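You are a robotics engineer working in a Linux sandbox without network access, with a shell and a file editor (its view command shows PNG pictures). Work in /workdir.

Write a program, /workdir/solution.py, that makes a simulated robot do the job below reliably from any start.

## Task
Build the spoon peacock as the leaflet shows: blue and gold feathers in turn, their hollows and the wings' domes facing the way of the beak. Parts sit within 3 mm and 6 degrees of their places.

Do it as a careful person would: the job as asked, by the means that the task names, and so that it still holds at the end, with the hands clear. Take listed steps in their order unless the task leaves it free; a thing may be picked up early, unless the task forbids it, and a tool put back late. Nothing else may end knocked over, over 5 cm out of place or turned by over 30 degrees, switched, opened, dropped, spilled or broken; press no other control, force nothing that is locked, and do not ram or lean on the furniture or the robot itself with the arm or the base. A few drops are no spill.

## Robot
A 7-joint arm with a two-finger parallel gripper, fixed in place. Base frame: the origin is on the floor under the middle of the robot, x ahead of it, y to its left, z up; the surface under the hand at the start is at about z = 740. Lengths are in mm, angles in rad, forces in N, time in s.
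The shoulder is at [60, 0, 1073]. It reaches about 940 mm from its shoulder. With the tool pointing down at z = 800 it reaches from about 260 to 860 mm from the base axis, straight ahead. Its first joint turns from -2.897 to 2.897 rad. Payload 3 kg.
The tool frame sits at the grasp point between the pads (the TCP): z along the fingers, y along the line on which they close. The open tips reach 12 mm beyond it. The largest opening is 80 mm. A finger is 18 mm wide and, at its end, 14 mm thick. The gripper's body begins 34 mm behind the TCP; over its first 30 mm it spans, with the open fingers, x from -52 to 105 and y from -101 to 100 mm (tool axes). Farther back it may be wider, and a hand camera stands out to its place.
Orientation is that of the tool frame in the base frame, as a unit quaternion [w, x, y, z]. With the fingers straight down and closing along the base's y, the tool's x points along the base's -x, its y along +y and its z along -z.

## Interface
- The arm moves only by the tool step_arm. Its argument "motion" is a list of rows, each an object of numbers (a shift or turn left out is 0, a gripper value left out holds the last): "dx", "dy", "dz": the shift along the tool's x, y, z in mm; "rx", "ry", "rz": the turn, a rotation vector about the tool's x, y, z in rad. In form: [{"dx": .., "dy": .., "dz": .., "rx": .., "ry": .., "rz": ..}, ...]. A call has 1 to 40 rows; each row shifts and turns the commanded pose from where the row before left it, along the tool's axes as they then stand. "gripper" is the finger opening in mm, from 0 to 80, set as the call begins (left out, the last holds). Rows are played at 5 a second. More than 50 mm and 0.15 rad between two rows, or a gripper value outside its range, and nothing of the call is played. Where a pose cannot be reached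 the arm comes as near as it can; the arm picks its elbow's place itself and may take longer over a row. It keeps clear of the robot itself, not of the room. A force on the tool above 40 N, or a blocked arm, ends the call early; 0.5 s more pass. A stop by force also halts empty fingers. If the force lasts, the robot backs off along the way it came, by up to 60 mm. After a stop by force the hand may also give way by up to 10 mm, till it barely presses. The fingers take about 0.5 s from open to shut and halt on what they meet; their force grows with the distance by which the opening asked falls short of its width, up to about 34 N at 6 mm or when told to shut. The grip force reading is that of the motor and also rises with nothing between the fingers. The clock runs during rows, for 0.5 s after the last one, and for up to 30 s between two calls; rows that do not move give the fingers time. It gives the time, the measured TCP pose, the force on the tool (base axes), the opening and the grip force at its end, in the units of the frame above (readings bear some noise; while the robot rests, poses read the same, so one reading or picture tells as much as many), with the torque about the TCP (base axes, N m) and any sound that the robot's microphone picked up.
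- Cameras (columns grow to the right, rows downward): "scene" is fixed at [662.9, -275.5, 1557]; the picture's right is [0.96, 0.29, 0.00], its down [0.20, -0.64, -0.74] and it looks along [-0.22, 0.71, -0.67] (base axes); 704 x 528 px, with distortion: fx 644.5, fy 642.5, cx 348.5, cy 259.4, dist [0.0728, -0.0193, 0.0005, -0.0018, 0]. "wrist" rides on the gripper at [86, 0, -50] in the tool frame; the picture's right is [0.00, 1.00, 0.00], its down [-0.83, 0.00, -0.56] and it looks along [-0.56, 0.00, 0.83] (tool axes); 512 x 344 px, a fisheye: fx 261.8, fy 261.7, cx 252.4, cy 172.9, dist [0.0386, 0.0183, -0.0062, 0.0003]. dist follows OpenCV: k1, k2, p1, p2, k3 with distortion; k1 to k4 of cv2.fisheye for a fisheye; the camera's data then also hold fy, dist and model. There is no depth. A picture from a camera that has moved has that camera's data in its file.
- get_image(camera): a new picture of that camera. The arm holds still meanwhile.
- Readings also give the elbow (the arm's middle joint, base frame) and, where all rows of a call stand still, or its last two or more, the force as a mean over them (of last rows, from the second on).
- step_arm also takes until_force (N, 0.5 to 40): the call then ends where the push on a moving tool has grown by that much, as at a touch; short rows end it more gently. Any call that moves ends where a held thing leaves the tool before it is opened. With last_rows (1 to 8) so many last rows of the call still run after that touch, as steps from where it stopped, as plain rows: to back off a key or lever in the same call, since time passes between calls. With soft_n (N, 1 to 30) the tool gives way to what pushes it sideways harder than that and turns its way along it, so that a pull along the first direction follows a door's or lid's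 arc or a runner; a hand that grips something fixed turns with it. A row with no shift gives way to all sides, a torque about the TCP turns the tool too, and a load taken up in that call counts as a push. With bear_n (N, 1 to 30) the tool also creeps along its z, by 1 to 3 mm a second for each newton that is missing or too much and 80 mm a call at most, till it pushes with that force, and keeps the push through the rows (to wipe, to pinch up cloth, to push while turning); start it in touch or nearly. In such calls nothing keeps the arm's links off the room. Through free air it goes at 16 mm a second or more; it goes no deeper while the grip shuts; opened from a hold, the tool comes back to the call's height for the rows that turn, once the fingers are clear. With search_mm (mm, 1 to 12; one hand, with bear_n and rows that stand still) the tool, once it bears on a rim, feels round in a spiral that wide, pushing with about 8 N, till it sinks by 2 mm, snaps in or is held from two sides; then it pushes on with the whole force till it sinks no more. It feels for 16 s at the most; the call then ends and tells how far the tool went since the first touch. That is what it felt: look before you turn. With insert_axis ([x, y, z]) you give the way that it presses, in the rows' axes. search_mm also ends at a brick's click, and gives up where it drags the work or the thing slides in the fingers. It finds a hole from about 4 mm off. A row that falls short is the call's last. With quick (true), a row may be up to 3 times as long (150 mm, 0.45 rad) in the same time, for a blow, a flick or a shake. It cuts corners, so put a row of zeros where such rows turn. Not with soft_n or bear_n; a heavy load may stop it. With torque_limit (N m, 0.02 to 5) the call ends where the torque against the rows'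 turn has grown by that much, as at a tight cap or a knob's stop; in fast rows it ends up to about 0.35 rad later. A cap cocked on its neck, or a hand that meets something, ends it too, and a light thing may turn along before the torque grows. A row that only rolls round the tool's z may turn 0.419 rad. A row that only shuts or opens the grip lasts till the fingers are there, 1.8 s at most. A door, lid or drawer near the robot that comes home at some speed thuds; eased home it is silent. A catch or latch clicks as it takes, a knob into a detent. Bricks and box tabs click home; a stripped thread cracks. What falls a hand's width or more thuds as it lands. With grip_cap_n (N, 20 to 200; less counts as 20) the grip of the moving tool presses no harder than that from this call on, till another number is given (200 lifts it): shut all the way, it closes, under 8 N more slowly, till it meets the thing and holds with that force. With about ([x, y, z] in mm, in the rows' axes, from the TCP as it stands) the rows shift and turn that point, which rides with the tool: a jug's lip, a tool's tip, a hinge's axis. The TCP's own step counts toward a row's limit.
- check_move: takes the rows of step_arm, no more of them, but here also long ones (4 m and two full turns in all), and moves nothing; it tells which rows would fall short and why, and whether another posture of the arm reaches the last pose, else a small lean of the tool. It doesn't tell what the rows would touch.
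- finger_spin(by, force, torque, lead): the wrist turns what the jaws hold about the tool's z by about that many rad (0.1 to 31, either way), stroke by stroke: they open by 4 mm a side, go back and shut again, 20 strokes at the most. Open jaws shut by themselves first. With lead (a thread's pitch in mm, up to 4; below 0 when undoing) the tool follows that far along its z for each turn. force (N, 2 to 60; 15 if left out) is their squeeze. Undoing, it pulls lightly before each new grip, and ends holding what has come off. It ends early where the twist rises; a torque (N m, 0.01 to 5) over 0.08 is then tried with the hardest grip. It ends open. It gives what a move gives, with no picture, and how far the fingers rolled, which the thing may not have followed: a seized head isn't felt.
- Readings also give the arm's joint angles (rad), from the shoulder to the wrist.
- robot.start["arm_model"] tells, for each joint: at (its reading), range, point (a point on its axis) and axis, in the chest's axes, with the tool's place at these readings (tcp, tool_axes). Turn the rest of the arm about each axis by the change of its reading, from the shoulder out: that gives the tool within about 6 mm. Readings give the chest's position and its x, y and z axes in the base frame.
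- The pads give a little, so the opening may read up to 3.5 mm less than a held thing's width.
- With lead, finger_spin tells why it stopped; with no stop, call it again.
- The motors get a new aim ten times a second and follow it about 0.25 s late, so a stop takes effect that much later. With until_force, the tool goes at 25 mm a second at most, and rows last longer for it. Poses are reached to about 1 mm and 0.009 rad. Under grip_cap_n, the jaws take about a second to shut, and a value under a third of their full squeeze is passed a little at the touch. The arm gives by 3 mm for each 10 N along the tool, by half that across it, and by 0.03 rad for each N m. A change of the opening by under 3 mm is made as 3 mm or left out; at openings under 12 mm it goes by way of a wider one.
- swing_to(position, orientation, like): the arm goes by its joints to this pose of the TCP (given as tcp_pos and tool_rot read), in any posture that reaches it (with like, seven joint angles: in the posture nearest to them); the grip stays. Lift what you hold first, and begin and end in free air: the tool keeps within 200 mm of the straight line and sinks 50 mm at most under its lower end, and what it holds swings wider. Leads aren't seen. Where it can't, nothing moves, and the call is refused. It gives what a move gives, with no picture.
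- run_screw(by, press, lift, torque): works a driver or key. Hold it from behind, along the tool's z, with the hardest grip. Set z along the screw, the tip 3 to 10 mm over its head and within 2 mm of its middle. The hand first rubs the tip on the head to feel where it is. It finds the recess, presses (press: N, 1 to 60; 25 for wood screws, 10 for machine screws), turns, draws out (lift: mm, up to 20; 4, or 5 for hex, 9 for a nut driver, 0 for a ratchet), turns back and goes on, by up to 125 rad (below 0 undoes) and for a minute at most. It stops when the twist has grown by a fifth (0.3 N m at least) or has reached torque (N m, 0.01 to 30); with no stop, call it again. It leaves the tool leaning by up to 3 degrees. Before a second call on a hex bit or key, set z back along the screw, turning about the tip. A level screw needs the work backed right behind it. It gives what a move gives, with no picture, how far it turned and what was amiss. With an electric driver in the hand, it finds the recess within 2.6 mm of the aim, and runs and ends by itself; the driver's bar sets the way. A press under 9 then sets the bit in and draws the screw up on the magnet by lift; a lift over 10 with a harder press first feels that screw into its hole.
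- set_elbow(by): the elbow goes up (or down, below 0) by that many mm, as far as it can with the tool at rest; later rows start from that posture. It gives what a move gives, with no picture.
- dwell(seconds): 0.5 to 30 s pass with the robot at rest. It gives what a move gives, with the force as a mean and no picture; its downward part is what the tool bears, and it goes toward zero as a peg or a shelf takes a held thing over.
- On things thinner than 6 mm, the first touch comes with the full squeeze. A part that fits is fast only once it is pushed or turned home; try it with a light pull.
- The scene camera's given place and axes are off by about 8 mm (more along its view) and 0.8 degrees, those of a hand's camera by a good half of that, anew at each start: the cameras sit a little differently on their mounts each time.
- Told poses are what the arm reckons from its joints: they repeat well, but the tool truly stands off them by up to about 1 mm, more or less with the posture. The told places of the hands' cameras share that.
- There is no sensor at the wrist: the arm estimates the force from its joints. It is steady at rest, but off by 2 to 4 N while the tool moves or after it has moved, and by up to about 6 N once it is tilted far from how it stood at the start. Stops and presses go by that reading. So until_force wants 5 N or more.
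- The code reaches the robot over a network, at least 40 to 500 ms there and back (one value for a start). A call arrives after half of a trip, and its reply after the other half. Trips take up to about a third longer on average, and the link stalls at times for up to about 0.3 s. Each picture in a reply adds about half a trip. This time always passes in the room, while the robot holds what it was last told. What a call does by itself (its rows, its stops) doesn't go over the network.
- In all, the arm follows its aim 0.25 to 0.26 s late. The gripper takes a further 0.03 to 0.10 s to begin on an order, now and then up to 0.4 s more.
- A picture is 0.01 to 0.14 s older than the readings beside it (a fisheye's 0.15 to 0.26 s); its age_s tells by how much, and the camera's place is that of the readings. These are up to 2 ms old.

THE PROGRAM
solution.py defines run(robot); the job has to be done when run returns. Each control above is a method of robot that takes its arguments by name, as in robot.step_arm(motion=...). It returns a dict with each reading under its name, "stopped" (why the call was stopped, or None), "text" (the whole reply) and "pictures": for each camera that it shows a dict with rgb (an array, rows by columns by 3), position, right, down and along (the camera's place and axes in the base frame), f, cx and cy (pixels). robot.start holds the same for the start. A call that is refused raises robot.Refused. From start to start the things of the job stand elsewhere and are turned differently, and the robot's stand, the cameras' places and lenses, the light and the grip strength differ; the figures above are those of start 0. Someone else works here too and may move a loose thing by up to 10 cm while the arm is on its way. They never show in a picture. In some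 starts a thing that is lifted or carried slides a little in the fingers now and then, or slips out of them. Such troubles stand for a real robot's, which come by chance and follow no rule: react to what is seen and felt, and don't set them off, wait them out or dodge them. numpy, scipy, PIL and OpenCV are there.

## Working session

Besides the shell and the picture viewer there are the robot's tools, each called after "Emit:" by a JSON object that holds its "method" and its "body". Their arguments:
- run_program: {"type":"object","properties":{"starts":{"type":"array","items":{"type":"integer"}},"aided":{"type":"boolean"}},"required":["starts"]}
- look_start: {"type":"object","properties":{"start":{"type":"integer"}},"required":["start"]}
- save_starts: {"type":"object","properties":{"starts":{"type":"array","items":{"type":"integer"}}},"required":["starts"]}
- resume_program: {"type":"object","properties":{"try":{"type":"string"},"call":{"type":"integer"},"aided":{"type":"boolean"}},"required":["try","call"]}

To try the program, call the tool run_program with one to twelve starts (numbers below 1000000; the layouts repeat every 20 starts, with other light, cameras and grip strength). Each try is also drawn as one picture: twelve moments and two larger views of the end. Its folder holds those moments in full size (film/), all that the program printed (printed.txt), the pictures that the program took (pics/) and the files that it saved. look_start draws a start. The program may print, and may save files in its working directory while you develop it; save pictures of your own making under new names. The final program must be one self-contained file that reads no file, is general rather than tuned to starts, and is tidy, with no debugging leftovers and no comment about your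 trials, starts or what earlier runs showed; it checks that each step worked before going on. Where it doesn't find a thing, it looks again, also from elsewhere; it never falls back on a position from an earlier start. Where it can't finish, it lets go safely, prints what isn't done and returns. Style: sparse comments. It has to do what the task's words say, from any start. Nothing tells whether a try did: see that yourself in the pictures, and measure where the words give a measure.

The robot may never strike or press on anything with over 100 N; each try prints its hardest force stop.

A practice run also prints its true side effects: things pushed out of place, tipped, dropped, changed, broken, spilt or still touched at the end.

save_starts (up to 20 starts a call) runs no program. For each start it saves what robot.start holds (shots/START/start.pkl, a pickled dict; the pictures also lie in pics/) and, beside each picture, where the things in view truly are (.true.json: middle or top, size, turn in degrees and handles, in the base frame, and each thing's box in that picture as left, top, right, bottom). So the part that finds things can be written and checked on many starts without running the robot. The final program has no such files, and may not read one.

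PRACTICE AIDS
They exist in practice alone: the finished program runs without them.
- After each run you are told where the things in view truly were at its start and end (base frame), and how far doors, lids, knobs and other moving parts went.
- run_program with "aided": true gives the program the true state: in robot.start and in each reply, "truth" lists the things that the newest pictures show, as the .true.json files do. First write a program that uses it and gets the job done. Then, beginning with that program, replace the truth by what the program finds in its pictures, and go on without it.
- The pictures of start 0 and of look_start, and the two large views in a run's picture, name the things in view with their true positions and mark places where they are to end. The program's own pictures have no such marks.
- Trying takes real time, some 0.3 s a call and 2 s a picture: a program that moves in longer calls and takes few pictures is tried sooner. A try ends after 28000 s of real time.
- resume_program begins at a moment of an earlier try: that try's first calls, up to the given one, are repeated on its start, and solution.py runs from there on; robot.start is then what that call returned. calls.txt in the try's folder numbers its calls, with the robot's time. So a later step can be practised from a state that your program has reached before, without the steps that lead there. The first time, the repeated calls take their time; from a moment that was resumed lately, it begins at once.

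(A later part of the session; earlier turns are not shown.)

```bash
cd /workdir; cat src/h_plan.py
```

```text
    # ------------------------------------------------------------ planning

    def rate(self, thing, pose, lift, grips):
        """How well each grip suits the thing at this pose, from which it leaves by lift; 0 if not at all."""
        goals = np.array([[pose @ g.pose, pose @ g.pose @ shift(z=-45), shift(*lift) @ pose @ g.pose] for g in grips])
        cloud = self.room.cloud(self.group(thing))
        distances = np.linalg.norm((cloud - apply(pose, thing.shape.middle))[:, :2], axis=1)
        near, cloud, merits = cloud[distances < 270 + np.hypot(*lift[:2])], cloud[distances < 480], np.zeros(len(grips))
        gaps = [self.room.clearance(poses, g.opening, near).min() for poses, g in zip(goals, grips)]
        clear = np.flatnonzero(np.array(gaps) > 0.3)
        if len(clear):
            q, room = self.arm.chain.postures(goals[clear].reshape(-1, 4, 4))
            balls = self.arm.chain.balls(q[::3])
            whole = np.ptp(q[:, 6].reshape(-1, 3), axis=1) < 1.5
            for k, spare, arm in zip(clear, room.reshape(-1, 3).min(1) * whole, balls):
                if spare > 0.08 and self.room.clearance(goals[k, :1], grips[k].opening, cloud, arm[None])[0] > 0.3:
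                    merits[k] = min(spare / 0.5, 1) * (0.5 + min(gaps[k] / 16, 0.5)) / (1 + 0.5 * grips[k].cost)
        return merits

    def rate_at(self, part, place=None):
        """Ratings of the part's grips where it is, or at a place; to put it in, its tip has to be in sight."""
        pose = part.pose if place is None else place.pose @ shift(z=place.drop)
        sights = np.array([unit(apply(inv(grip.pose @ self.eye.mount), part.tip)) for grip in part.grips])
        steep = np.array([grip.pose[2, 2] < 0.1 for grip in part.grips])
        fit = steep & (np.abs(sights[:, 1]) < 0.54) | (place is None or not place.depth)
        place = place or part.place
        lift = (place.pose @ shift(z=place.depth + 26) - pose)[:3, 3] if place and place.depth else (0, 0, 25)
        merits = np.zeros(len(fit))
        if fit.any():
            merits[fit] = self.rate(part, pose, lift, list(itertools.compress(part.grips, fit)))
        return merits

    def free_spots(self, skip, reach):
        """Points among the things on the table that have nothing within reach."""
        spots = np.mgrid[-400:401:20, -500:501:20].reshape(2, -1).T + self.plinth.pose[:2, 3]
        gaps = cKDTree(self.room.cloud(skip)[:, :2]).query(spots)[0]
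        return spots[(self.room.outside(spots) < -20) & (gaps > reach)]

    def plan(self, part, failures=0):
        """The grip and the next place for a part: its seat, else a perch or a bed from which it gets there.

        After a slide or misses, other places are preferred. Returns None if no grip suits.
        """
        held = self.arm.held is part
        here = np.eye(len(part.grips))[-1] if held else self.rate_at(part)
        here *= self.random.uniform(0.4, 1, len(here)) ** min(failures + part.picks // 3, 3)
        direct = self.rate_at(part, part.seat)

        def option(merits, place):
            tried = held and place.key == part.goal.key
            doubtful = not part.trust and place is part.seat and part.kind not in ("fan", "body")
            shunned = held and (doubtful or tried and failures % 3 == 2)
            return here * merits * (0.001 if shunned else 1 + tried), place

        options, rated, onward = [option(direct, part.seat)], [], np.sqrt(direct)
        for places in (self.perches, self.beds, lambda part: []):
            if max(merits.max() for merits, _ in options) < 0.08 * here.max():
                rated += [(self.rate_at(part, place), place) for place in places(part)]
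                worths = [0.7 * (np.sqrt(merits) * onward).max() + 0.01 * (place.pose[2, 2] > part.pose[2, 2] + 0.3)
                          for merits, place in rated]
                for (merits, place), worth in zip(rated, worths):
                    onward = np.maximum(onward, worth * np.sqrt(merits))
                    options.append(option(worth * merits, place))
        merits, place = max(options, key=lambda option: option[0].max())
        return (part.grips[merits.argmax()], place) if merits.any() else None

    def perches(self, part):
        """Free places in the holders where the part can stand; for a tube or the fan also the seat, turned."""
        if not part.tang:
            seats = {"fan": [Place(self.plinth, part.seat.local, 28, 4, 21)], "tube": [part.seat], "body": []}[part.kind]
            return [place.turned(angle) for place in [part.home] + seats for angle in range(0, 360, 45 if part.kind == "tube" else 180)]
        slots = [(self.block, 80, -70)] + [(p.home.owner, *p.home.local[:2, 3]) for p in self.parts if p.home and p.tang]
        places = [Place(owner, shift(x, y, 4) @ rz(angle), 16, 1, 8 if part.kind == "wing" else 4)
                  for owner, x, y in slots for angle in (0, 180)]
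        taken = [p.pose[:3, 3] for p in self.parts if p is not part]
        return [place for place in places if np.linalg.norm(taken - place.pose[:3, 3], axis=1).min() > 15]

    def beds(self, part):
        """Places on the boards and the table where the part could rest: as it does now, or more upright."""
        if part.place:
            return []
        spots = self.free_spots([part], 35)
        spots = spots[np.argsort(np.abs(np.linalg.norm(spots, axis=1) - 560))]
        chosen = [self.rack.pose[:2, 3], apply(self.block.pose, (0, -33, 0))[:2], apply(self.block.pose, (-15, 35, 0))[:2]]
        for spot in spots:
            if len(chosen) < 10 and np.linalg.norm(chosen - spot, axis=1).min() > 55:
                chosen.append(spot)
        up = -part.local[2, :3] if self.arm.held is part else part.pose[2, :3]
        nearest = max(RESTS[part.kind], key=lambda rest: rest[2, :3] @ up)
        rests = [nearest if nearest[2, :3] @ up > 0.55 else EYE]
        rests += [rest for rest in RESTS[part.kind] if rest[2, 2] > rests[0][2, 2] + 0.3 and rest[2, :3] @ rests[0][2, :3] > -0.1]
        cloud, places = cKDTree(self.room.cloud([part])), []
        for rest, spot, angle in itertools.product(rests, chosen, np.arange(0, 360, 45) + bearing(self.block.pose[:, 0])):
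            points = apply(rest, part.shape.skin)
            rest = shift(*-(points.min(0) + points.max(0))[:2] / 2, 3 - points[:, 2].min()) @ rest
            pose = shift(*spot, self.room.ground(np.array([[*spot, 0]]))[0]) @ rz(angle) @ rest
            points = apply(pose, part.shape.skin)
            if np.ptp(self.room.ground(points)) == 0 and cloud.query(points + (0, 0, 10))[0].min() > 10:
                places.append(Place(None, pose, 0))
        return places

    def ease(self, part):
        return np.sort(self.rate_at(part))[-3:].mean()

    def touches(self, part, ends):
        """Poses in which the shut fingers bear on a lying part, so far from its middle toward its ends."""
        points, grips = apply(part.pose, part.shape.skin), []
        for end in ends:
            near = apply(part.pose, part.shape.middle + (0, 0, end * np.ptp(part.shape.corners[:, 2])))
            heights = points[:, 2] - 0.4 * np.linalg.norm(points - near, axis=1)
            spot = np.r_[points[heights > heights.max() - 2.5, :2].mean(0), points[heights.argmax(), 2]]
            for yaw, lean in itertools.product(np.arange(0, 360, 20) + self.random.uniform(0, 20), (0, -25, -45, -60, 15)):
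                pose = hand(spot, yaw, lean) @ shift(9.5 * np.sign(lean), 0, -12)
                grips.append(Grip(inv(part.pose) @ pose, 0, 0, abs(lean) / 40 + 6 * abs(end)))
        return grips

    def raking(self, part):
        """A pose in which the shut fingers bear on a lying part, and a move that draws it into the open."""
        start, points, grips = part.pose, apply(part.pose, part.shape.skin), self.touches(part, (0, -0.35, 0.35))
        grips = ranked(grips, self.rate(part, start, (0, 0, 8), grips), 16)
        cloud = self.room.cloud([part])
        cloud = cKDTree(cloud[cloud[:, 2] > points[:, 2].min() + 3])
        options, middle = [], points.mean(0)
        for distance, angle in itertools.product((35, 70, 120), np.arange(0, 360, 30) + self.random.uniform(0, 30)):
            move = rz(angle)[:3, 0] * distance
            if grips and self.room.outside(middle + move) < max(self.room.outside(middle) - 10, 0):
                merits = self.rate(part, start, move, grips) * self.rate(part, start, move / 2, grips)
                if merits.any():
                    gap = cloud.query(points + np.linspace(0.3, 1, 12)[:, None, None] * move)[0].min()
                    part.pose = self.room.settled(part.shape, shift(*move) @ start, 10)
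                    part.lie(self.room)
                    merit = (self.ease(part) + distance / 4000) * np.clip(gap / 8, 0.1, 1) ** 2 * merits.max() ** 0.2
                    options.append((merit, start @ grips[merits.argmax()].pose, move))
        part.pose = start
        part.lie(self.room)
        if not options:
            raise Trouble(f"the {part.name} lies out of the hand's reach")
        return max(options, key=lambda option: option[0])[1:]

    def foresee(self, part, margin=0):
        """Ratings of the part's grips where it waits and at its seat, once the parts before it are in.

        The first also hold if the plinth should creep nearer or aside by the margin.
        """
        earlier, start = self.parts[:self.parts.index(part)], self.plinth.pose
        states = [(thing, thing.parent, thing.local) for thing in earlier + [self.plinth]]
        for other in earlier:
            other.parent, other.local = other.seat.owner, other.seat.local
        here, there = self.rate_at(part), self.rate_at(part, part.seat)
        for angle in (-60, 60):
            if here.any() and there.any():
                self.plinth.pose = shift(*apply(rz(angle), margin * unit((part.pose - start)[:3, 3] * (1, 1, 0)))) @ start
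                here = np.minimum(here, self.rate_at(part))
        for thing, parent, local in states:
            thing.parent, thing.local = parent, local
        return here, there

    def suits(self, part, least, margin, ease):
        if not part.place and self.ease(part) < min(least, ease):
            return False
        here, there = self.foresee(part, margin)
        if part.place:
            return (here * there).max() > least or min(here.max(), there.max()) > 2 * least
        return there.max() > least

    def order_feathers(self):
        """Those nearest the plinth go first, and the seats that would overhang the rack are filled last."""
        toward = unit((self.rack.pose - self.plinth.pose)[:3, 3])
        for first, last in ((1, 4), (4, 8)):
            run = slice(first + sum(p.place is p.seat for p in self.parts[first:last]), last)
            self.parts[first:last] = sorted(self.parts[first:last], key=lambda p: (
                p.place is not p.seat, p.place is not None, np.linalg.norm((p.pose - self.plinth.pose)[:2, 3])))
            seats = sorted((p.seat for p in self.parts[run]),
                           key=lambda seat: 3 * abs(seat.local[0, 2]) + 0.5 * self.plinth.pose[:3, :3] @ seat.local[:3, 2] @ toward)
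            for part, seat in zip(self.parts[run], seats):
                part.seat = seat

    def plinth_grips(self):
        """By its pins, above any tubes, or else by the body; with what is on it out of the hand's way."""
        plinth, load = self.plinth, self.group(self.plinth)[1:]
        tubes = any(part.kind == "tube" for part in load)
        grips = make_grips("plinth")[6:] if self.body in load else make_grips("plinth")[2 * tubes:6]
        cloud = self.room.cloud([t for t in self.room.things if t not in load])
        grips = [g for g in grips if self.room.clearance(plinth.pose @ g.pose @ [EYE, shift(z=-45)], g.opening, cloud).min() > 1]
        return ranked(grips, self.rate(plinth, plinth.pose, (0, 0, 50), grips))

    def plinth_way(self, goal, grips):
        """A grip and poses that take the plinth to the goal, just above the table."""
        plinth, start = self.plinth, self.plinth.pose
        cloud = self.room.cloud(self.group(plinth))
        cloud = cloud[np.linalg.norm(cloud - start[:3, 3], axis=1) < 450]
        low, tree = cloud[cloud[:, 2] < TABLE + 45], cKDTree(cloud)
        top = np.vstack([apply(inv(start) @ t.pose, t.shape.skin[::4]) for t in self.group(plinth)[1:]] + [(0, 38, 68)])
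        ends = shift(*(goal - start)[:3, 3]) @ start, shift(*(start - goal)[:3, 3]) @ goal
        for via in (goal,) + ends:
            way = [start] + line(start, via, 8, 4) + line(via, goal, 8, 4)
            gaps = [min(np.linalg.norm(np.maximum(np.abs(apply(inv(pose), low)[:, :2]) - (70, 55), 0), axis=1).min(),
                        tree.query(apply(pose, top), distance_upper_bound=40)[0].min() - 8) for pose in way]
            if min(gaps) < min(6, gaps[0] - 0.3) or gaps[-1] < 10:
                continue
            for grip in grips:
                poses = np.array(way[::3] + [goal]) @ grip.pose
                poses = np.vstack([poses, poses[-1:] @ shift(z=-45)])
                q, room = self.arm.chain.postures(poses)
                if (room.min() > 0.06 and np.abs(np.diff(q[:, 6])).max() < 1
                        and self.room.clearance(poses, grip.opening, cloud).min() > 5):
                    return grip, way

    def sites(self, angles):
        """Poses for the plinth, turned by the angles from facing the robot; the handiest first."""
        start, options = self.plinth.pose, []
        for spot, angle in itertools.product([start[:2, 3], *self.free_spots(self.group(self.plinth), 66)], angles):
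            cost = np.linalg.norm(spot - start[:2, 3]) + abs(angle + 3) + 2 * max(0, abs(np.linalg.norm(spot) - 620) - 70)
            options.append((cost, shift(*spot, start[2, 3]) @ rz(bearing(spot) - 90 + angle)))
        return [goal for _, goal in sorted(options, key=lambda option: option[0])]

    def plinth_aside(self, part):
        """A grip and a way to where the plinth lets the hand get on with a lying part; None if that does not help."""
        def merit(pose):
            plinth.pose = pose
            merits = self.rate_at(part)
            if part.kind == "fan" and merits.any():
                merits *= np.max([self.rate_at(part, place) for place in self.perches(part)], axis=0)
            merits = np.r_[merits, 0.15 * self.rate(part, part.pose, (0, 0, 8), touches)]
            plinth.pose = start
            return np.sort(merits)[-2:].mean()

        plinth, start, grips, touches = self.plinth, self.plinth.pose, self.plinth_grips(), self.touches(part, [0])[::2]
        upon = (np.abs(apply(inv(start) @ part.pose, part.shape.middle)[:2]) < (70, 55)).all()
        part.rest_on(plinth if upon else None)
        enough = 1.5 * merit(start) + 0.03
        if grips and (upon or part.kind == "fan" or merit(raised(start, -1000)) > enough):
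            sites = self.sites((-8, 8, -35, 35, -70, 70))
            ways = (self.plinth_way(goal, grips) for goal in sites[:100] + sites[100:1500:7] if merit(goal) > enough)
            return next(filter(None, ways), None)

    def plinth_plan(self):
        """A grip and a way to where the plinth faces the robot with room for the hand; None if it is there."""
        plinth, start, grips = self.plinth, self.plinth.pose, self.plinth_grips()
        options = [start] if unit(start[:2, 1]) @ unit(start[:2, 3]) > 0.8 else []
        options += self.sites((-8, 8, -24, 24))[:240] if grips else []
        checks, ways = [part for part in self.parts[::-1] if not self.seated(part)], {}
        plinth.pose = raised(start, -1000)
        eases = {part: 0.6 * self.ease(part) * (apply(part.pose, part.shape.corners)[:, 2].min() < TABLE + 24) for part in checks}
        plinth.pose = start
        levels = ((0.22, 25), (0.1, 15), (0.03, 6))[len(self.group(plinth)) > 1:]
        for demands, (k, goal) in itertools.product(levels, enumerate(options)):
            if k not in ways:
                ways[k] = None if goal is start else self.plinth_way(goal, grips)
            if ways[k] or goal is start:
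                plinth.pose = goal
                self.order_feathers()
                hindrance = next((part for part in checks if not self.suits(part, *demands, eases[part])), None)
                plinth.pose = start
                if hindrance is None:
                    return ways[k]
                checks.sort(key=lambda part: part is not hindrance)
        raise Trouble("there is no room for the peacock")

    def access(self, part):
        """How well a lying part can be gripped when its turn comes, by its best few grips."""
        return np.sort(self.foresee(part, 20)[0])[-4:].mean()

    def parking(self, part):
        """A grip, and beds where the part can still be reached when its turn comes."""
        start, here, beds = part.pose, self.rate_at(part), self.beds(part)
        merits = np.array([here * self.rate_at(part, bed) for bed in beds])
        if not merits.any():
            raise Trouble(f"there is no place to lay the {part.name} aside")
        for row, bed in zip(merits, beds):
            if row.any():
                part.pose = raised(bed.pose, -3)
                row *= self.access(part) ** 2 + 0.02 * self.rate_at(part).mean()
                part.pose = start
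        best = merits.max(0).argmax()
        return part.grips[best], ranked(beds, merits[:, best])
```

```bash
cd /workdir; cat src/i_handle.py; cat dev/dbg.py dev/run1.py dev/run2.py dev/run3.py
```

```text
    # ------------------------------------------------------------ handling

    def righted(self, thing, grip):
        """The pose that the jaws give a part with play: it keeps only its turn about their line."""
        if not isinstance(thing, Part) or not thing.place:
            return thing.pose
        offset, closing = thing.offset(thing.place), grip.pose[:3, 1]
        offset[3:] = closing * (closing @ offset[3:])
        return thing.place.pose @ thing.pivot @ twist(offset) @ inv(thing.pivot)

    def take(self, thing, grip):
        """Looks from above, looks again from close, and closes the fingers on the thing."""
        arm = self.arm

        def before(distance):
            return self.righted(thing, grip) @ grip.pose @ shift(z=-distance)

        top = max(apply(t.pose, t.shape.corners)[:, 2].max() for t in self.group(thing.stack()[0]))
        if abs(arm.opening - grip.opening) > 2.5:
            arm.grip(grip.opening)
        above = [raised(before(30), max(15, top + 35 - before(30)[2, 3])), raised(before(30), 15)]
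        grip.cost += 3  # Should this fail, another grip is preferred.
        arm.reach([*self.usable(above, 8, 0.05), before(45)])
        pictures = [self.eye.look()]
        self.refit(pictures, thing)
        if arm.go(before(30), step=15, until_force=10):
            pictures.append(self.eye.look())
            self.refit(pictures, thing)
            if arm.creep([raised(before(distance), 2 * grip.low) for distance in (10, 0)], tolerance=0.7):
                if grip.low:
                    arm.go(raised(arm.aim, -9), step=1, until_force=8)
                    arm.go(arm.pose)
                thing.pose = self.righted(thing, grip)
                if arm.seize(thing, grip.width):
                    thing.local = twist(untwist(thing.local @ grip.pose) * (1, 0, 1, 0, 1, 0)) @ inv(grip.pose)
                    return
                arm.grip(grip.opening)
        arm.go(arm.aim @ shift(z=-40), step=15)
        raise self.lose(thing, "did not get between the fingers")

    def pick(self, part, grip):
        """Takes the part and draws it out of its place; lets go again if the holder does not stay behind."""
        arm, place = self.arm, part.place
        self.take(part, grip)
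        start, part.place, part.unsure, part.trust = arm.aim, None, place is None, 0.05
        part.grips.append(Grip(inv(part.local), grip.width, grip.opening))
        part.down, part.picks = -arm.pose[2, :3], part.picks + 1
        way = place.pose[:3, 2] if place else EYE[2, :3]
        lift = place.depth if place else 0
        arm.play([shift(*way * height) @ start for height in [*np.arange(4, lift + 8, 4), lift + 15] + [lift + 26] * 2])
        try:
            if place:
                self.refit([self.eye.look()], place.owner)
        except Moved:
            arm.go(start, step=4, until_force=10)
            self.let_go(part, place)
            raise

    def let_go(self, part, place):
        self.arm.go(self.arm.pose)
        self.arm.release(part.grips[-1].opening, place.owner)
        if place.depth:
            part.stand(part.seat if place.key == part.seat.key else place)
        else:
            part.pose = self.room.settled(part.shape, part.pose, 10)
            part.lie(self.room)
        self.arm.go(self.arm.aim @ shift(z=-45), step=15)

    def lay(self, part, beds):
        goals = [bed.pose @ inv(part.local) for bed in beds]
        index = self.arm.reach([raised(goal, 25) for goal in goals])
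        self.arm.go(raised(goals[index], -3.5), step=5, until_force=8)
        self.let_go(part, beds[index])
        self.room.things.remove(part)

    def rake(self, part):
        arm = self.arm
        pose, move = self.raking(part)
        arm.grip(0)
        arm.travel(pose @ shift(z=-30))
        arm.go(raised(pose, 7), step=10, until_force=10)
        arm.go(raised(pose, -7), step=1.5, until_force=8)
        arm.go(raised(arm.pose, -2.5))
        start = arm.aim
        arm.go(shift(*move) @ start, step=5, until_force=14)
        part.pose = shift(*(arm.pose - start)[:2, 3]) @ part.pose
        self.room.things.remove(part)
        arm.go(raised(arm.pose, 6), raised(arm.pose, 6) @ shift(z=-30), step=10)

    def fit_held(self, picture, part, swing):
        """Fits the part in the fingers, also as if it had slid downward. Returns how far its tip is from where it was."""
        start, results = part.local, []
        down = unit((part.down - self.arm.pose[2, :3]) * (1, 0, 1))
        for slide in (0, 2, 6, 10, 14, 18):
            part.local = shift(*down * slide) @ start
            spread = (0.7, 0.9, 2.5, 2, 1.5 * swing, 0.9) if slide else (0.4, 0.5, 0.4, 1.2, swing, 0.7)
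            pivot = inv(part.local) @ ry(np.degrees(np.arctan2(down[0], down[2])))
            score = self.eye.fit([picture], {part: (spread, pivot)})[0]
            results.append((score - part.trust * np.sign(slide), part.local))
        part.local = max(results, key=lambda result: result[0])[1]
        return np.linalg.norm(apply(part.local, part.tip) - apply(start, part.tip))

    def inspect(self, part):
        """Measures how the part sits in the fingers, with the white leaflet behind it where that is in reach."""
        arm, sheet = self.arm, self.leaflet.pose
        tip = apply(part.local, part.tip)
        options = []
        for x, height, lean, distance in itertools.product((-130, -60, 0, 60, 130), (70, 130), range(0, 61, 15), (60, 110, 170)):
            tool = sheet @ hand((0, 0, 0), -90, lean)
            sight = tool[:3, :3] @ unit(tip - self.eye.mount[:3, 3])
            spot = apply(sheet, (x, height / np.tan(np.radians(60)), height))
            tool = shift(*(spot - distance * sight - apply(tool, tip))) @ tool
            if sight[2] < -0.15:
                hang = 250 * (1 - (tool @ part.local)[2, 2])
                options.append((distance + hang + abs(x) / 3 + np.linalg.norm((tool - arm.pose)[:3, 3]) / 4, tool))
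        poses = [tool for _, tool in sorted(options, key=lambda option: option[0])]
        steps = [shift(*sheet[:3, :3] @ step) for step in ((0, 0, 0), (13, 0, 17), (-13, 0, 32))]
        pose = next((pose for pose in self.usable(poses, 26) if len(list(self.usable(steps @ pose, 15))) == 3), None)
        if pose is not None:
            arm.travel(pose)
        pictures = [self.eye.look()]
        for step in steps[1:] * (pose is not None):
            arm.go(step @ pose)
            pictures.append(self.eye.look())
        # The print moves from picture to picture and the part does not, so the brightest of them wipes the print out.
        blank = Picture({**pictures[0].lens, "rgb": np.max([p.rgb for p in pictures], axis=0)}, arm.pose, arm.opening)
        if self.fit_held(blank, part, 1.3) > 3:
            self.eye.fit([blank], {part: self.slack(part)})
        if part.tang:
            shape, part.shape = part.shape, part.tang
            self.eye.fit([blank], {part: ((0, 0, 0, 0.3, 1.5, 0), inv(part.local))})
            part.shape = shape
        part.grips[-1].pose, arm.width, part.unsure = inv(part.local), arm.opening, False

    def insert(self, part, place, failures):
        """Brings the part over its place by eye and pushes it in.

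        The camera is poor at telling how far off the tip is. The height at which a miss is stopped tells that.
        """
        arm, measured = self.arm, part.local
        sight = unit(apply(measured, part.tip) - self.eye.mount[:3, 3])
        steepness = -sight @ measured[:3, 2]

        def over(height):
            return place.pose @ shift(z=height) @ inv(part.local)

        arm.travel(over(place.depth + 28))
        pictures = [self.eye.look()]
        self.refit(pictures, place.owner)
        slid = abs(arm.opening - arm.width) > 0.35 or not failures and self.fit_held(pictures[0], part, 0.6) > 4
        part.local, part.unsure = measured, True
        if slid:
            part.trust = 0
            raise Trouble(f"the {part.name} seems to have slid in the fingers")
        if arm.go(over(place.depth + 11), step=5 if part.trust else 2, until_force=10):
            self.refit(pictures + [self.eye.look()], place.owner)
            part.local = shift(*measured[:3, :2] @ ASIDE[part.misses[place.key] % len(ASIDE)]) @ measured
            if arm.creep([over(place.depth + gap) for gap in (5.5, 1.5)], apply(part.local, part.tip)):
                self.push(part, place)
        error = part.offset(place)[2] - place.depth
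        if error < max(place.drop + 2.5 - place.depth, -5.5):
            return self.let_go(part, place)
        if part.tang and place is part.seat:
            error = max(error, 0)
        part.local = shift(*error * (sight / steepness if steepness > 0.5 else -measured[:3, 2])) @ measured
        part.trust = 0.12
        part.misses[place.key] += 1
        self.withdraw(part, place)
        raise Trouble(f"the {part.name} did not go in")

    def push(self, part, place):
        """Pushes the held part in by stages, and watches whether the place gives way."""
        arm, height = self.arm, part.offset(place)[2]
        for stage in range(3):
            entering = height > place.depth - 2.5
            goal = place.depth - 5.5 - place.push / 2 if entering else place.drop - place.push
            arm.go(shift(*place.pose[:3, 2] * (goal - height)) @ arm.aim, step=1.2 if entering else 3,
                   until_force=8 + 2 * place.push)
            try:
                self.refit([self.eye.look()], place.owner, 1.5)
            except Moved:
                self.withdraw(part, place)
                raise
            height = part.offset(place)[2]
            if not place.drop + 1.5 < height < place.depth - 2.5:
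                break

    def withdraw(self, part, place):
        rise = max(10, place.depth + 26 - part.offset(place)[2])
        self.arm.go(shift(*place.pose[:3, 2] * rise) @ self.arm.aim, step=6)

    def press(self, part):
        """Takes a part that stands too high in its seat and pushes it home."""
        grip = part.grips[(self.rate_at(part) * self.rate_at(part, part.seat)).argmax()]
        self.take(part, grip)
        part.grips.append(grip)
        self.push(part, Place(part.seat.owner, part.seat.local, part.seat.depth + 20, part.seat.push + 1))
        self.let_go(part, part.seat)

    def set_plinth(self):
        """Brings the plinth to where the hand has room for all that is left to do."""
        self.site = self.plinth.pose
        plan = self.plinth_plan()
        if plan is None:
            return self.study(self.plinth)
        self.site = plan[1][-1]
        self.move_plinth(*plan)

    def move_plinth(self, grip, way):
        arm, plinth = self.arm, self.plinth
        lift = 0 if self.body.rides(plinth) else 7
        self.take(plinth, grip)
        poses = [raised(pose, lift) @ grip.pose for pose in way]
        arm.go(poses[0], step=3)
        there = arm.play(poses[::2 if lift else 1] + poses[-1:] * 2)
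        arm.go(raised(arm.aim, -lift), step=2)
        arm.release(grip.opening, None)
        plinth.pose = shift(*plinth.pose[:2, 3], way[0][2, 3]) @ rz(bearing(plinth.pose[:, 0]))
        arm.go(arm.aim @ shift(z=-50))
        self.study(plinth)
        if not there:
            raise Trouble("the plinth did not get to its place")

    # ------------------------------------------------------------ the steps

    def park(self, part):
        """Lays a loose part aside if the tail would grow over it."""
        if self.access(part) < 0.3:
            grip, beds = self.parking(part)
            self.pick(part, grip)
            self.lay(part, beds)

    def make_room(self, part):
        """Moves the plinth out of the hand's way or, where that does not help, draws a lying part into the open."""
        if part.place:
            return self.set_plinth()
        part.snags += 1
        plan = part.snags % 2 and self.plinth_aside(part)
        if plan:
            self.move_plinth(*plan)
            self.room.things.remove(part)
        else:
            self.rake(part)

    def seated(self, part):
        return part in self.room.things and part.place is part.seat and part.offset(part.seat)[2] < 2

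    def advance(self, part, failures):
        """Takes the part one place further."""
        if part.place is part.seat:
            self.press(part)
        else:
            if self.arm.held is not part:
                plan = self.plan(part, failures)
                if plan is None or not part.place and failures % 4 == 3:
                    return self.make_room(part)
                part.goal, failures = plan[1], 0
                self.pick(part, plan[0])
            unsure = part.unsure and part.goal.depth
            if unsure:
                self.inspect(part)
            if unsure or failures:
                part.goal = (self.plan(part, failures) or (None, part.goal))[1]
            if not part.goal.depth:
                return self.lay(part, [part.goal])
            self.insert(part, part.goal, failures)
        if self.study(part) < 0.3:
            raise self.lose(part, "is not where it was put")

    def look_over(self):
        """Looks whether all that can come loose is still in its seat."""
        pictures = self.look_at(apply(self.plinth.pose, (0, 0, 130)), 260, ((-45, 15), (0, 30), (45, 15)))
        self.refit(pictures, self.plinth)
        for part in self.parts:
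            if part.kind not in ("fan", "tube") and self.refit(pictures, part) < 0.3 and self.study(part) < 0.3:
                raise self.lose(part, "has left its seat")

    def unload(self):
        """Sets down what the hand holds."""
        arm, part = self.arm, self.arm.held
        beds = self.beds(part) if isinstance(part, Part) else []
        with suppress(NoWay):
            return self.lay(part, ranked(beds, [self.rate_at(part, bed)[-1] for bed in beds]))
        arm.go(raised(arm.aim, TABLE - 3 - apply(part.pose, part.shape.corners)[:, 2].min()), step=5, until_force=8)
        arm.release(min(arm.opening + 14, 80), None)
        self.room.things.remove(part)
        arm.go(arm.aim @ shift(z=-45), step=15)

    def attempt(self, step, *arguments, ready=False):
        """Runs a step, unless ready only once everything has been found; returns whether it worked."""
        try:
            if not ready:
                self.take_stock()
            step(*arguments)
            return True
        except (Trouble, ValueError) as trouble:
            print(trouble)
            self.stale |= isinstance(trouble, Moved)
            return False

    def build(self):
        if not any(self.attempt(self.set_plinth) for _ in range(6)):
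            return
        for _ in range(3):
            self.attempt(self.park, self.neck)
            if self.arm.held:
                self.attempt(self.unload, ready=True)
        tries, failures = Counter(), 0
        while max(tries.values(), default=0) < 30 and self.losses < 5:
            part, held = next((p for p in self.parts if not self.seated(p)), None), self.arm.held
            tries[part] += 1
            if held not in (None, part):
                self.attempt(self.unload, ready=True)
            elif self.stale:
                self.attempt(self.take_stock)
            elif part and part.place and not held and np.linalg.norm((self.plinth.pose - self.site)[:2] * (100, 100, 0, 1)) > 30:
                self.attempt(self.set_plinth)
            elif part:
                worked = self.attempt(self.advance, part, failures)
                failures = 0 if worked else 1 if self.arm.held is not held else failures + 1
            elif self.attempt(self.look_over):
                return

    def finish(self):
        """Empties the hand, draws it back and tells what is not done."""
        for _ in range(3):
            if self.arm.held:
                self.attempt(self.unload, ready=True)
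        self.attempt(self.arm.travel, rz(bearing(self.finder.centre)) @ hand((430, 0, TABLE + 380), 180), ready=True)
        missing = [part.name for part in self.parts if not self.seated(part)]
        print("Not in place: " + ", ".join(missing) if missing else "The peacock is built.")


def run(robot):
    job = Job(robot)
    try:
        job.build()
    except robot.Refused as refusal:
        print("a call was refused:", refusal)
    finally:
        job.finish()
import pickle, time, traceback, zlib, builtins
np.set_printoptions(precision=1,suppress=True,linewidth=220)
def rig(robot):
    j=Job(robot); a=j.arm; log=open('log.txt','w'); out=open('shots.pkl','wb'); st=dict(n=0,calls=0,truth=[],t0=time.time())
    pickle.dump(robot.start,out)
    def say(*x): builtins.print(f"{a.reading['time']:6.1f} c{st['calls']}",*x,file=log,flush=True)
    j.say=say; j.st=st
    for name in ('step_arm','get_image','set_elbow','dwell','swing_to'):
        def mk(f,name):
            def g(**k):
                r=f(**k); st['calls']+=1
                if r.get('truth'): st['truth']=r['truth']
                if name=='step_arm':
                    odd=[l for l in r['text'].split('\n') if 'sound' in l or 'heard' in l or 'out of reach' in l]
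                    if r['stopped'] or odd: say('   !',r['stopped'],str(odd)[:200],'F',r['force'],'open',r['opening'])
                return r
            return g
        setattr(robot,name,mk(getattr(robot,name),name))
    look=j.eye.look
    def look2():
        p=look(); p.n=st['n']; st['n']+=1
        pickle.dump(dict(data=p.lens,tool=p.tool,opening=p.opening,truth=st['truth'],mount=j.eye.mount,read={k:v for k,v in a.reading.items() if k!='pictures'},calls=st['calls'],
            things=[(t.name,t.pose,t.rides(a)) for t in j.room.things]),out); out.flush(); return p
    j.eye.look=look2
    fit=j.eye.fit
    def fit2(pictures,slacks,*x,**k):
        b={t:t.local for t in slacks}; r=fit(pictures,slacks,*x,**k)
        if len(pictures)<5 and not st.get('mute'): say('   fit',[getattr(p,'n','c') for p in pictures],*[f'{t.name} {s:.2f} {untwist(inv(b[t])@t.local)}' for t,s in zip(slacks,r)])
        return r
    j.eye.fit=fit2
    push=j.push
    def push2(part,place):
        refit=j.refit
        def refit2(*x,**k):
            r=refit(*x,**k); say('     at',part.offset(place),'F',place.pose[:3,:3].T@a.force); return r
        j.refit=refit2
        try: return push(part,place)
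        finally: del j.refit
    j.push=push2
    def truth(t):
        c=apply(t.pose,(t.shape.corners.min(0)+t.shape.corners.max(0))/2); T=[x for x in st['truth'] if t.name in x['name']]
        if not T: return ''
        x=min(T,key=lambda x:np.linalg.norm(c-x['centre'])); return f"truth {apply(inv(j.plinth.pose),x['centre'])} off {t.pose[:3,:3].T@(x['centre']-c)} tilt {x['tilt']} vs {np.degrees(np.arccos(t.pose[2,2].clip(-1,1))):.1f}"
    j.truth=truth
    def wrap(o,name,after=None):
        f=getattr(o,name)
        def g(*x,**k):
            say(name,*[getattr(v,'name','') for v in x]); r=f(*x,**k)
            if after: after(r,*x)
            return r
        setattr(o,name,g)
    def state(p): return dict(parts=[(q.name,getattr(q.parent,'name',None),q.local) for q in j.parts])
    wrap(j,'survey'); wrap(j,'calibrate'); wrap(j,'find',lambda r,t,*x:say('  ',untwist(t.pose),truth(t)))
    wrap(j,'lay'); wrap(j,'press'); wrap(j,'withdraw'); wrap(j,'rake',lambda r,t:say('   raked to',t.pose[:3,3])); wrap(j,'unload'); wrap(j,'look_over')
    seize=a.seize
    def seize2(t,w):
        r=seize(t,w)
        if not r: say('   open',a.opening,'not',w)
        return r
    a.seize=seize2
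    wrap(j,'set_plinth',lambda r:say('  ',untwist(j.plinth.pose)))
    wrap(j,'plan',lambda r,p,*x:say('   grip',p.grips.index(r[0]),'to',getattr(r[1].owner,'name',None),untwist(r[1].local)) if r else say('   grip none'))
    wrap(j,'take',lambda r,t,g:say('   open',a.opening,'err',untwist(t.local@g.pose),'q',np.array(a.reading['joint angles']),'F',a.force))
    wrap(j,'inspect',lambda r,p:say('  ',truth(p),'open',a.opening,'vs grip',untwist(p.local@st['grip'].pose)))
    creep=a.creep
    def creep2(goals,point=(0,0,0),**k):
        go=a.go; tr=[]
        def go2(g,**kk):
            r=go(g,**kk); G=goals[min(len(tr),len(goals)-1)]; tr.append(G[:3,:3].T@(apply(G,point)-apply(a.pose,point))); return r
        a.go=go2
        try: r=creep(goals,point,**k)
        finally: del a.go
        say('   creep',*tr); return r
    a.creep=creep2
    def muted(name):
        f=getattr(j,name)
        def g(*x):
            st['mute']=1
            try: r=f(*x)
            finally: st['mute']=0
            say('   ',name,np.round(r,2)); return r
        setattr(j,name,g)
    muted('study'); muted('fit_held')
    fl=j.find_lying
    def fl2(p,spot):
        st['mute']=1; n=st['n']
        try: r=fl(p,spot)
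        finally: st['mute']=0
        keep=p.pose; p.pose=r[1]; say('   lying',n,spot,round(r[0],2),r[1][2,:3],truth(p)); p.pose=keep; return r
    j.find_lying=fl2
    travel=a.travel
    def travel2(goal):
        try: travel(goal)
        except Trouble as e:
            pickle.dump(dict(goal=goal,aim=a.aim,read={k:v for k,v in a.reading.items() if k!='pictures'},mount=j.eye.mount,things=[(t.name,t.pose,t.rides(a)) for t in j.room.things]),open(f"route{st['calls']}.pkl",'wb')); raise
        e=untwist(inv(a.aim)@a.pose)
        if np.linalg.norm(e[:3])>1.2: say('   drift',e)
    a.travel=travel2
    attempt=j.attempt
    def attempt2(step,*x,**k):
        def step2(*x):
            try: step(*x)
            except Trouble as e: say('TROUBLE',type(e).__name__,e,[f.name for f in traceback.extract_tb(e.__traceback__) if f.name not in('g','step2')],a.pose[:3,3]); raise
        return attempt(step2,*x,**k)
    j.attempt=attempt2
    take=j.take
    def take2(t,g): st['grip']=g; return take(t,g)
    j.take=take2
    wrap(j,'insert',lambda r,p,pl,m:say('  ',untwist(inv(pl.pose)@p.pose),'q',np.array(a.reading['joint angles']),'F',a.force))
    wrap(j,'study',lambda r,t:say('  ',t.offset(t.place) if getattr(t,'place',None) else '',truth(t)))
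    seen=Counter()
    def quiet(*x):
        t=' '.join(map(str,x)); seen[t]+=1
        if seen[t]==1 and len(seen)<7 or t.startswith(('Not in','The pea','seated','Trace')): builtins.print(t[-330:])
    globals()['print']=quiet
    return j
def guarded(j,f):
    try: f()
    except Exception as e:
        j.say(traceback.format_exc()); print('Trace',traceback.format_exc()[-300:])
    print('seated',sum(j.seated(p) for p in j.parts),'real',round(time.time()-j.st['t0']),'pictures',j.st['n'])
def run(robot):
    j=rig(robot)
    guarded(j,lambda:(j.build(),j.finish()))
def inject(j, robot, chance):
    """Practice only: opens the fingers on the way, to try the recovery."""
    a=j.arm; rnd=np.random.default_rng(int(robot.start['pictures']['scene']['rgb'].sum())+SEED); st=dict(left=1e9,moving=False,n=Counter())
    pick=j.pick
    def pick2(p,g):
        st['left']=rnd.uniform(30,450) if rnd.uniform()<chance.get(p.kind,0.3)*0.4**st['n'][p] else 1e9
        return pick(p,g)
    j.pick=pick2
    travel=a.travel
    def travel2(g):
        st['moving']=True
        try: travel(g)
        finally: st['moving']=False
    a.travel=travel2
    play=a.play
    def play2(poses,**o):
        if st['moving'] and isinstance(a.held,Part) and st['left']<1e8:
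            P=np.array([a.aim]+list(poses))[:,:3,3]; d=np.cumsum(np.linalg.norm(np.diff(P,axis=0),axis=1)); k=int(np.searchsorted(d,st['left']))
            st['left']-=d[-1]
            if k<len(poses):
                st['left']=1e9; st['n'][a.held]+=1
                if k: play(poses[:k])
                j.say('DROP',a.held.name,a.pose[:3,3],'rel',apply(inv(j.plinth.pose),a.pose[:3,3]))
                play([poses[k]]*2,gripper=float(min(80,a.opening+10))); a.grip(0)
                return False
        return play(poses,**o)
    a.play=play2
    attempt=j.attempt; fails=Counter()
    def attempt2(step,*x,**k):
        r=attempt(step,*x,**k)
        p=next((p for p in j.parts if not j.seated(p)),None)
        fails[p]+=not r
        if j.losses>=3 or fails[p]>=14: j.losses=9
        return r
    j.attempt=attempt2
SEED=1
def run(robot):
    j=rig(robot); inject(j,robot,dict(fan=.3,feather=.22,tube=.3,body=.35,wing=.35,neck=.35,crest=.4))
    guarded(j,lambda:(j.build(),j.finish()))
def inject(j, robot, chance):
    """Practice only: opens the fingers on the way, to try the recovery."""
    a=j.arm; rnd=np.random.default_rng(int(robot.start['pictures']['scene']['rgb'].sum())+SEED); st=dict(left=1e9,moving=False,n=Counter())
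    pick=j.pick
    def pick2(p,g):
        st['left']=rnd.uniform(30,450) if rnd.uniform()<chance.get(p.kind,0.3)*0.4**st['n'][p] else 1e9
        return pick(p,g)
    j.pick=pick2
    travel=a.travel
    def travel2(g):
        st['moving']=True
        try: travel(g)
        finally: st['moving']=False
    a.travel=travel2
    play=a.play
    def play2(poses,**o):
        if st['moving'] and isinstance(a.held,Part) and st['left']<1e8:
            P=np.array([a.aim]+list(poses))[:,:3,3]; d=np.cumsum(np.linalg.norm(np.diff(P,axis=0),axis=1)); k=int(np.searchsorted(d,st['left']))
            st['left']-=d[-1]
            if k<len(poses):
                st['left']=1e9; st['n'][a.held]+=1
                if k: play(poses[:k])
                j.say('DROP',a.held.name,a.pose[:3,3],'rel',apply(inv(j.plinth.pose),a.pose[:3,3]))
                play([poses[k]]*2,gripper=float(min(80,a.opening+10))); a.grip(0)
                return False
        return play(poses,**o)
    a.play=play2
    attempt=j.attempt; fails=Counter()
    def attempt2(step,*x,**k):
        r=attempt(step,*x,**k)
        p=next((p for p in j.parts if not j.seated(p)),None)
        fails[p]+=not r
        if j.losses>=3 or fails[p]>=14: j.losses=9
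        return r
    j.attempt=attempt2
SEED=3
def run(robot):
    j=rig(robot); inject(j,robot,dict(fan=1,tube=.15,body=1.6,wing=.7,neck=.5,crest=.6))
    seated=j.seated; j.seated=lambda p:p.kind=='feather' or seated(p); j.look_over=lambda:None
    guarded(j,lambda:(j.build(),j.finish()))
```

```bash
cd /workdir; ls runs | tail -14; head -60 runs/030_start106/log.txt | cut -c1-230; echo; grep -n "TROUBLE" runs/030_start108/log.txt | cut -c1-250
```

```text
029_start70
029_start71
030_start100
030_start101
030_start102
030_start103
030_start104
030_start105
030_start106
030_start107
030_start108
030_start109
030_start110
030_start111
   0.0 c0 survey
  24.9 c15 calibrate
  60.1 c31 find neck 
  76.4 c37    lying 15 [ 872.5 -275.8  744. ] 0.37 [-1.  -0.1  0. ] truth [-343.    95.2    7.5] off [  58.3 -628.1 -133.3] tilt 88 vs 87.5
  96.5 c43    lying 18 [357.5 144.2 744. ] 0.77 [ 1.  -0.   0.1] truth [-343.    95.2    7.5] off [ 0.2 -1.3 -0.2] tilt 88 vs 87.0
  96.5 c43    [440.  136.8 744.  -17.6 -85.7 -17.8] truth [-343.    95.2    7.5] off [ 0.2 -1.3 -0.2] tilt 88 vs 87.0
  96.5 c43 set_plinth
  96.5 c43 take plinth 
 116.5 c46    fit [21] plinth 0.71 [ 0.1  0.2  0.2 -0.  -0.   0. ]
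 118.2 c48    fit [21, 22] plinth 0.70 [ 0.  -0.   0.1 -0.  -0.  -0.1]
 122.4 c50    creep [-0.5  0.1 -0.2] [ 0.3 -0.3  0.4]
 123.8 c51    open 29.7 err [ 0.3  0.   0.4 -0.   0.1 -0. ] q [ 0.5  0.7  0.3  1.7 -0.3  0.7 -2.1] F [ 1.3 -0.2  0.7]
 130.1 c53 TROUBLE Slipped the plinth slipped out of the fingers ['set_plinth', 'move_plinth', 'play'] [494.1 469.8 823. ]
 130.1 c53 set_plinth
 130.1 c53 study plinth
 138.2 c57 TROUBLE Moved the plinth is not where it was ['set_plinth', 'study', 'refit'] [502.9 442.  881.9]
 138.2 c57 survey
 157.1 c69    ! stopped in row 15: the held thing left the tool; the commanded pose is now the measured one ['heard: thud'] F [1.8, 1.3, -0.3] open 0.0
 161.1 c69 survey
 183.9 c84 survey
 209.1 c99 survey

13: 136.9 c56 TROUBLE Moved the plinth is not where it was ['set_plinth', 'move_plinth', 'study', 'refit'] [587.4 399.4 870.6]
306: 806.2 c465 TROUBLE Trouble the neck did not get between the fingers ['advance', 'pick', 'take2', 'take'] [571.7 127.7 787.5]
327: 854.9 c488 TROUBLE Trouble the neck seems to have slid in the fingers ['advance', 'insert'] [354.6 449.5 847.7]
341: 884.4 c508 TROUBLE Slipped the neck slipped out of the fingers ['advance', 'insert', 'push2', 'push', 'go', 'play'] [354.5 449.7 812.8]
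364: 958.1 c544 TROUBLE Trouble the neck seems to have slid in the fingers ['advance', 'insert'] [337.8 498.  844.7]
373: 974.7 c551 TROUBLE Slipped the neck slipped out of the fingers ['advance', 'insert', 'travel2', 'travel', 'play'] [338.3 494.8 843.5]
```

```bash
cd /workdir; for s in 102 104 105 107 110; do echo == $s; grep -n "TROUBLE" runs/030_start$s/log.txt | cut -c1-250; done; cat dev/lg.py; cat build.py
```

```text
== 102
260: 726.0 c372 TROUBLE NoWay no clear way was found ['advance', 'pick', 'take2', 'take', 'reach'] [543.    8.6 931.4]
== 104
9:  83.1 c41 TROUBLE Moved the plinth is not where it was ['set_plinth', 'move_plinth', 'take2', 'take', 'refit'] [425.1 530.3 854.1]
== 105
223: 517.6 c318 TROUBLE Trouble the tube did not go in ['advance', 'insert'] [ 567.2 -138.6  878.7]
359: 822.2 c500 TROUBLE Trouble the neck did not go in ['advance', 'insert'] [ 549.5 -118.6 1001.8]
== 107
322: 811.8 c454 TROUBLE Trouble the neck did not go in ['advance', 'insert'] [360.1 580.6 890.1]
357: 893.2 c501 TROUBLE Trouble the neck did not go in ['advance', 'insert'] [524.8 338.3 991. ]
387: 947.0 c536 TROUBLE Trouble the crest seems to have slid in the fingers ['advance', 'insert'] [ 521.2  336.4 1017. ]
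== 110
287: 819.5 c409 TROUBLE Trouble the wing did not go in ['advance', 'insert'] [168.3 641.8 846.3]
347: 985.9 c494 TROUBLE Trouble the neck did not go in ['advance', 'insert'] [174.8 632.8 888.5]
import sys,re,glob
# lg.py run t0 t1 [regex to keep]
L=open(glob.glob(f'/workdir/runs/{sys.argv[1]}*')[0]+'/log.txt').read().split('\n'); t0,t1=float(sys.argv[2]),float(sys.argv[3])
keep=sys.argv[4] if len(sys.argv)>4 else r'TROUBLE|  at |  ! |truth|take |open |grip |NOT F|fit_held|drag|lay |press|survey'
last=''
for l in L:
    m=re.match(r'\s*([\d.]+) c(\d+) (.*)',l)
    if not m or not t0<=float(m[1])<=t1 or not re.search(keep,l): continue
    s=re.sub(r'\s+',' ',m[3]).replace('[ ','[').replace(' ]',']'); s=re.sub(r'-0\.(?=[ \]])','0',s); s=re.sub(r'\.(?=[ \]])','',s)
    s=re.sub(r'stopped in row (\d+): the force on the tool changed.*got \[\]',r'force row \1',s); s=re.sub(r' q \[.*?\]','',s)
    if s!=last: print(round(float(m[1])),s[:190])
    last=s
import glob,sys
core=''.join(open(f).read() for f in sorted(glob.glob('/workdir/src/*.py')))
open('/workdir/dev/core.py','w').write(core)
if len(sys.argv)>1:
    extra=''.join('\n\n'+open(f).read() for f in sys.argv[1:] if f!='final')
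    open('/workdir/solution.py','w').write(core+extra)
```

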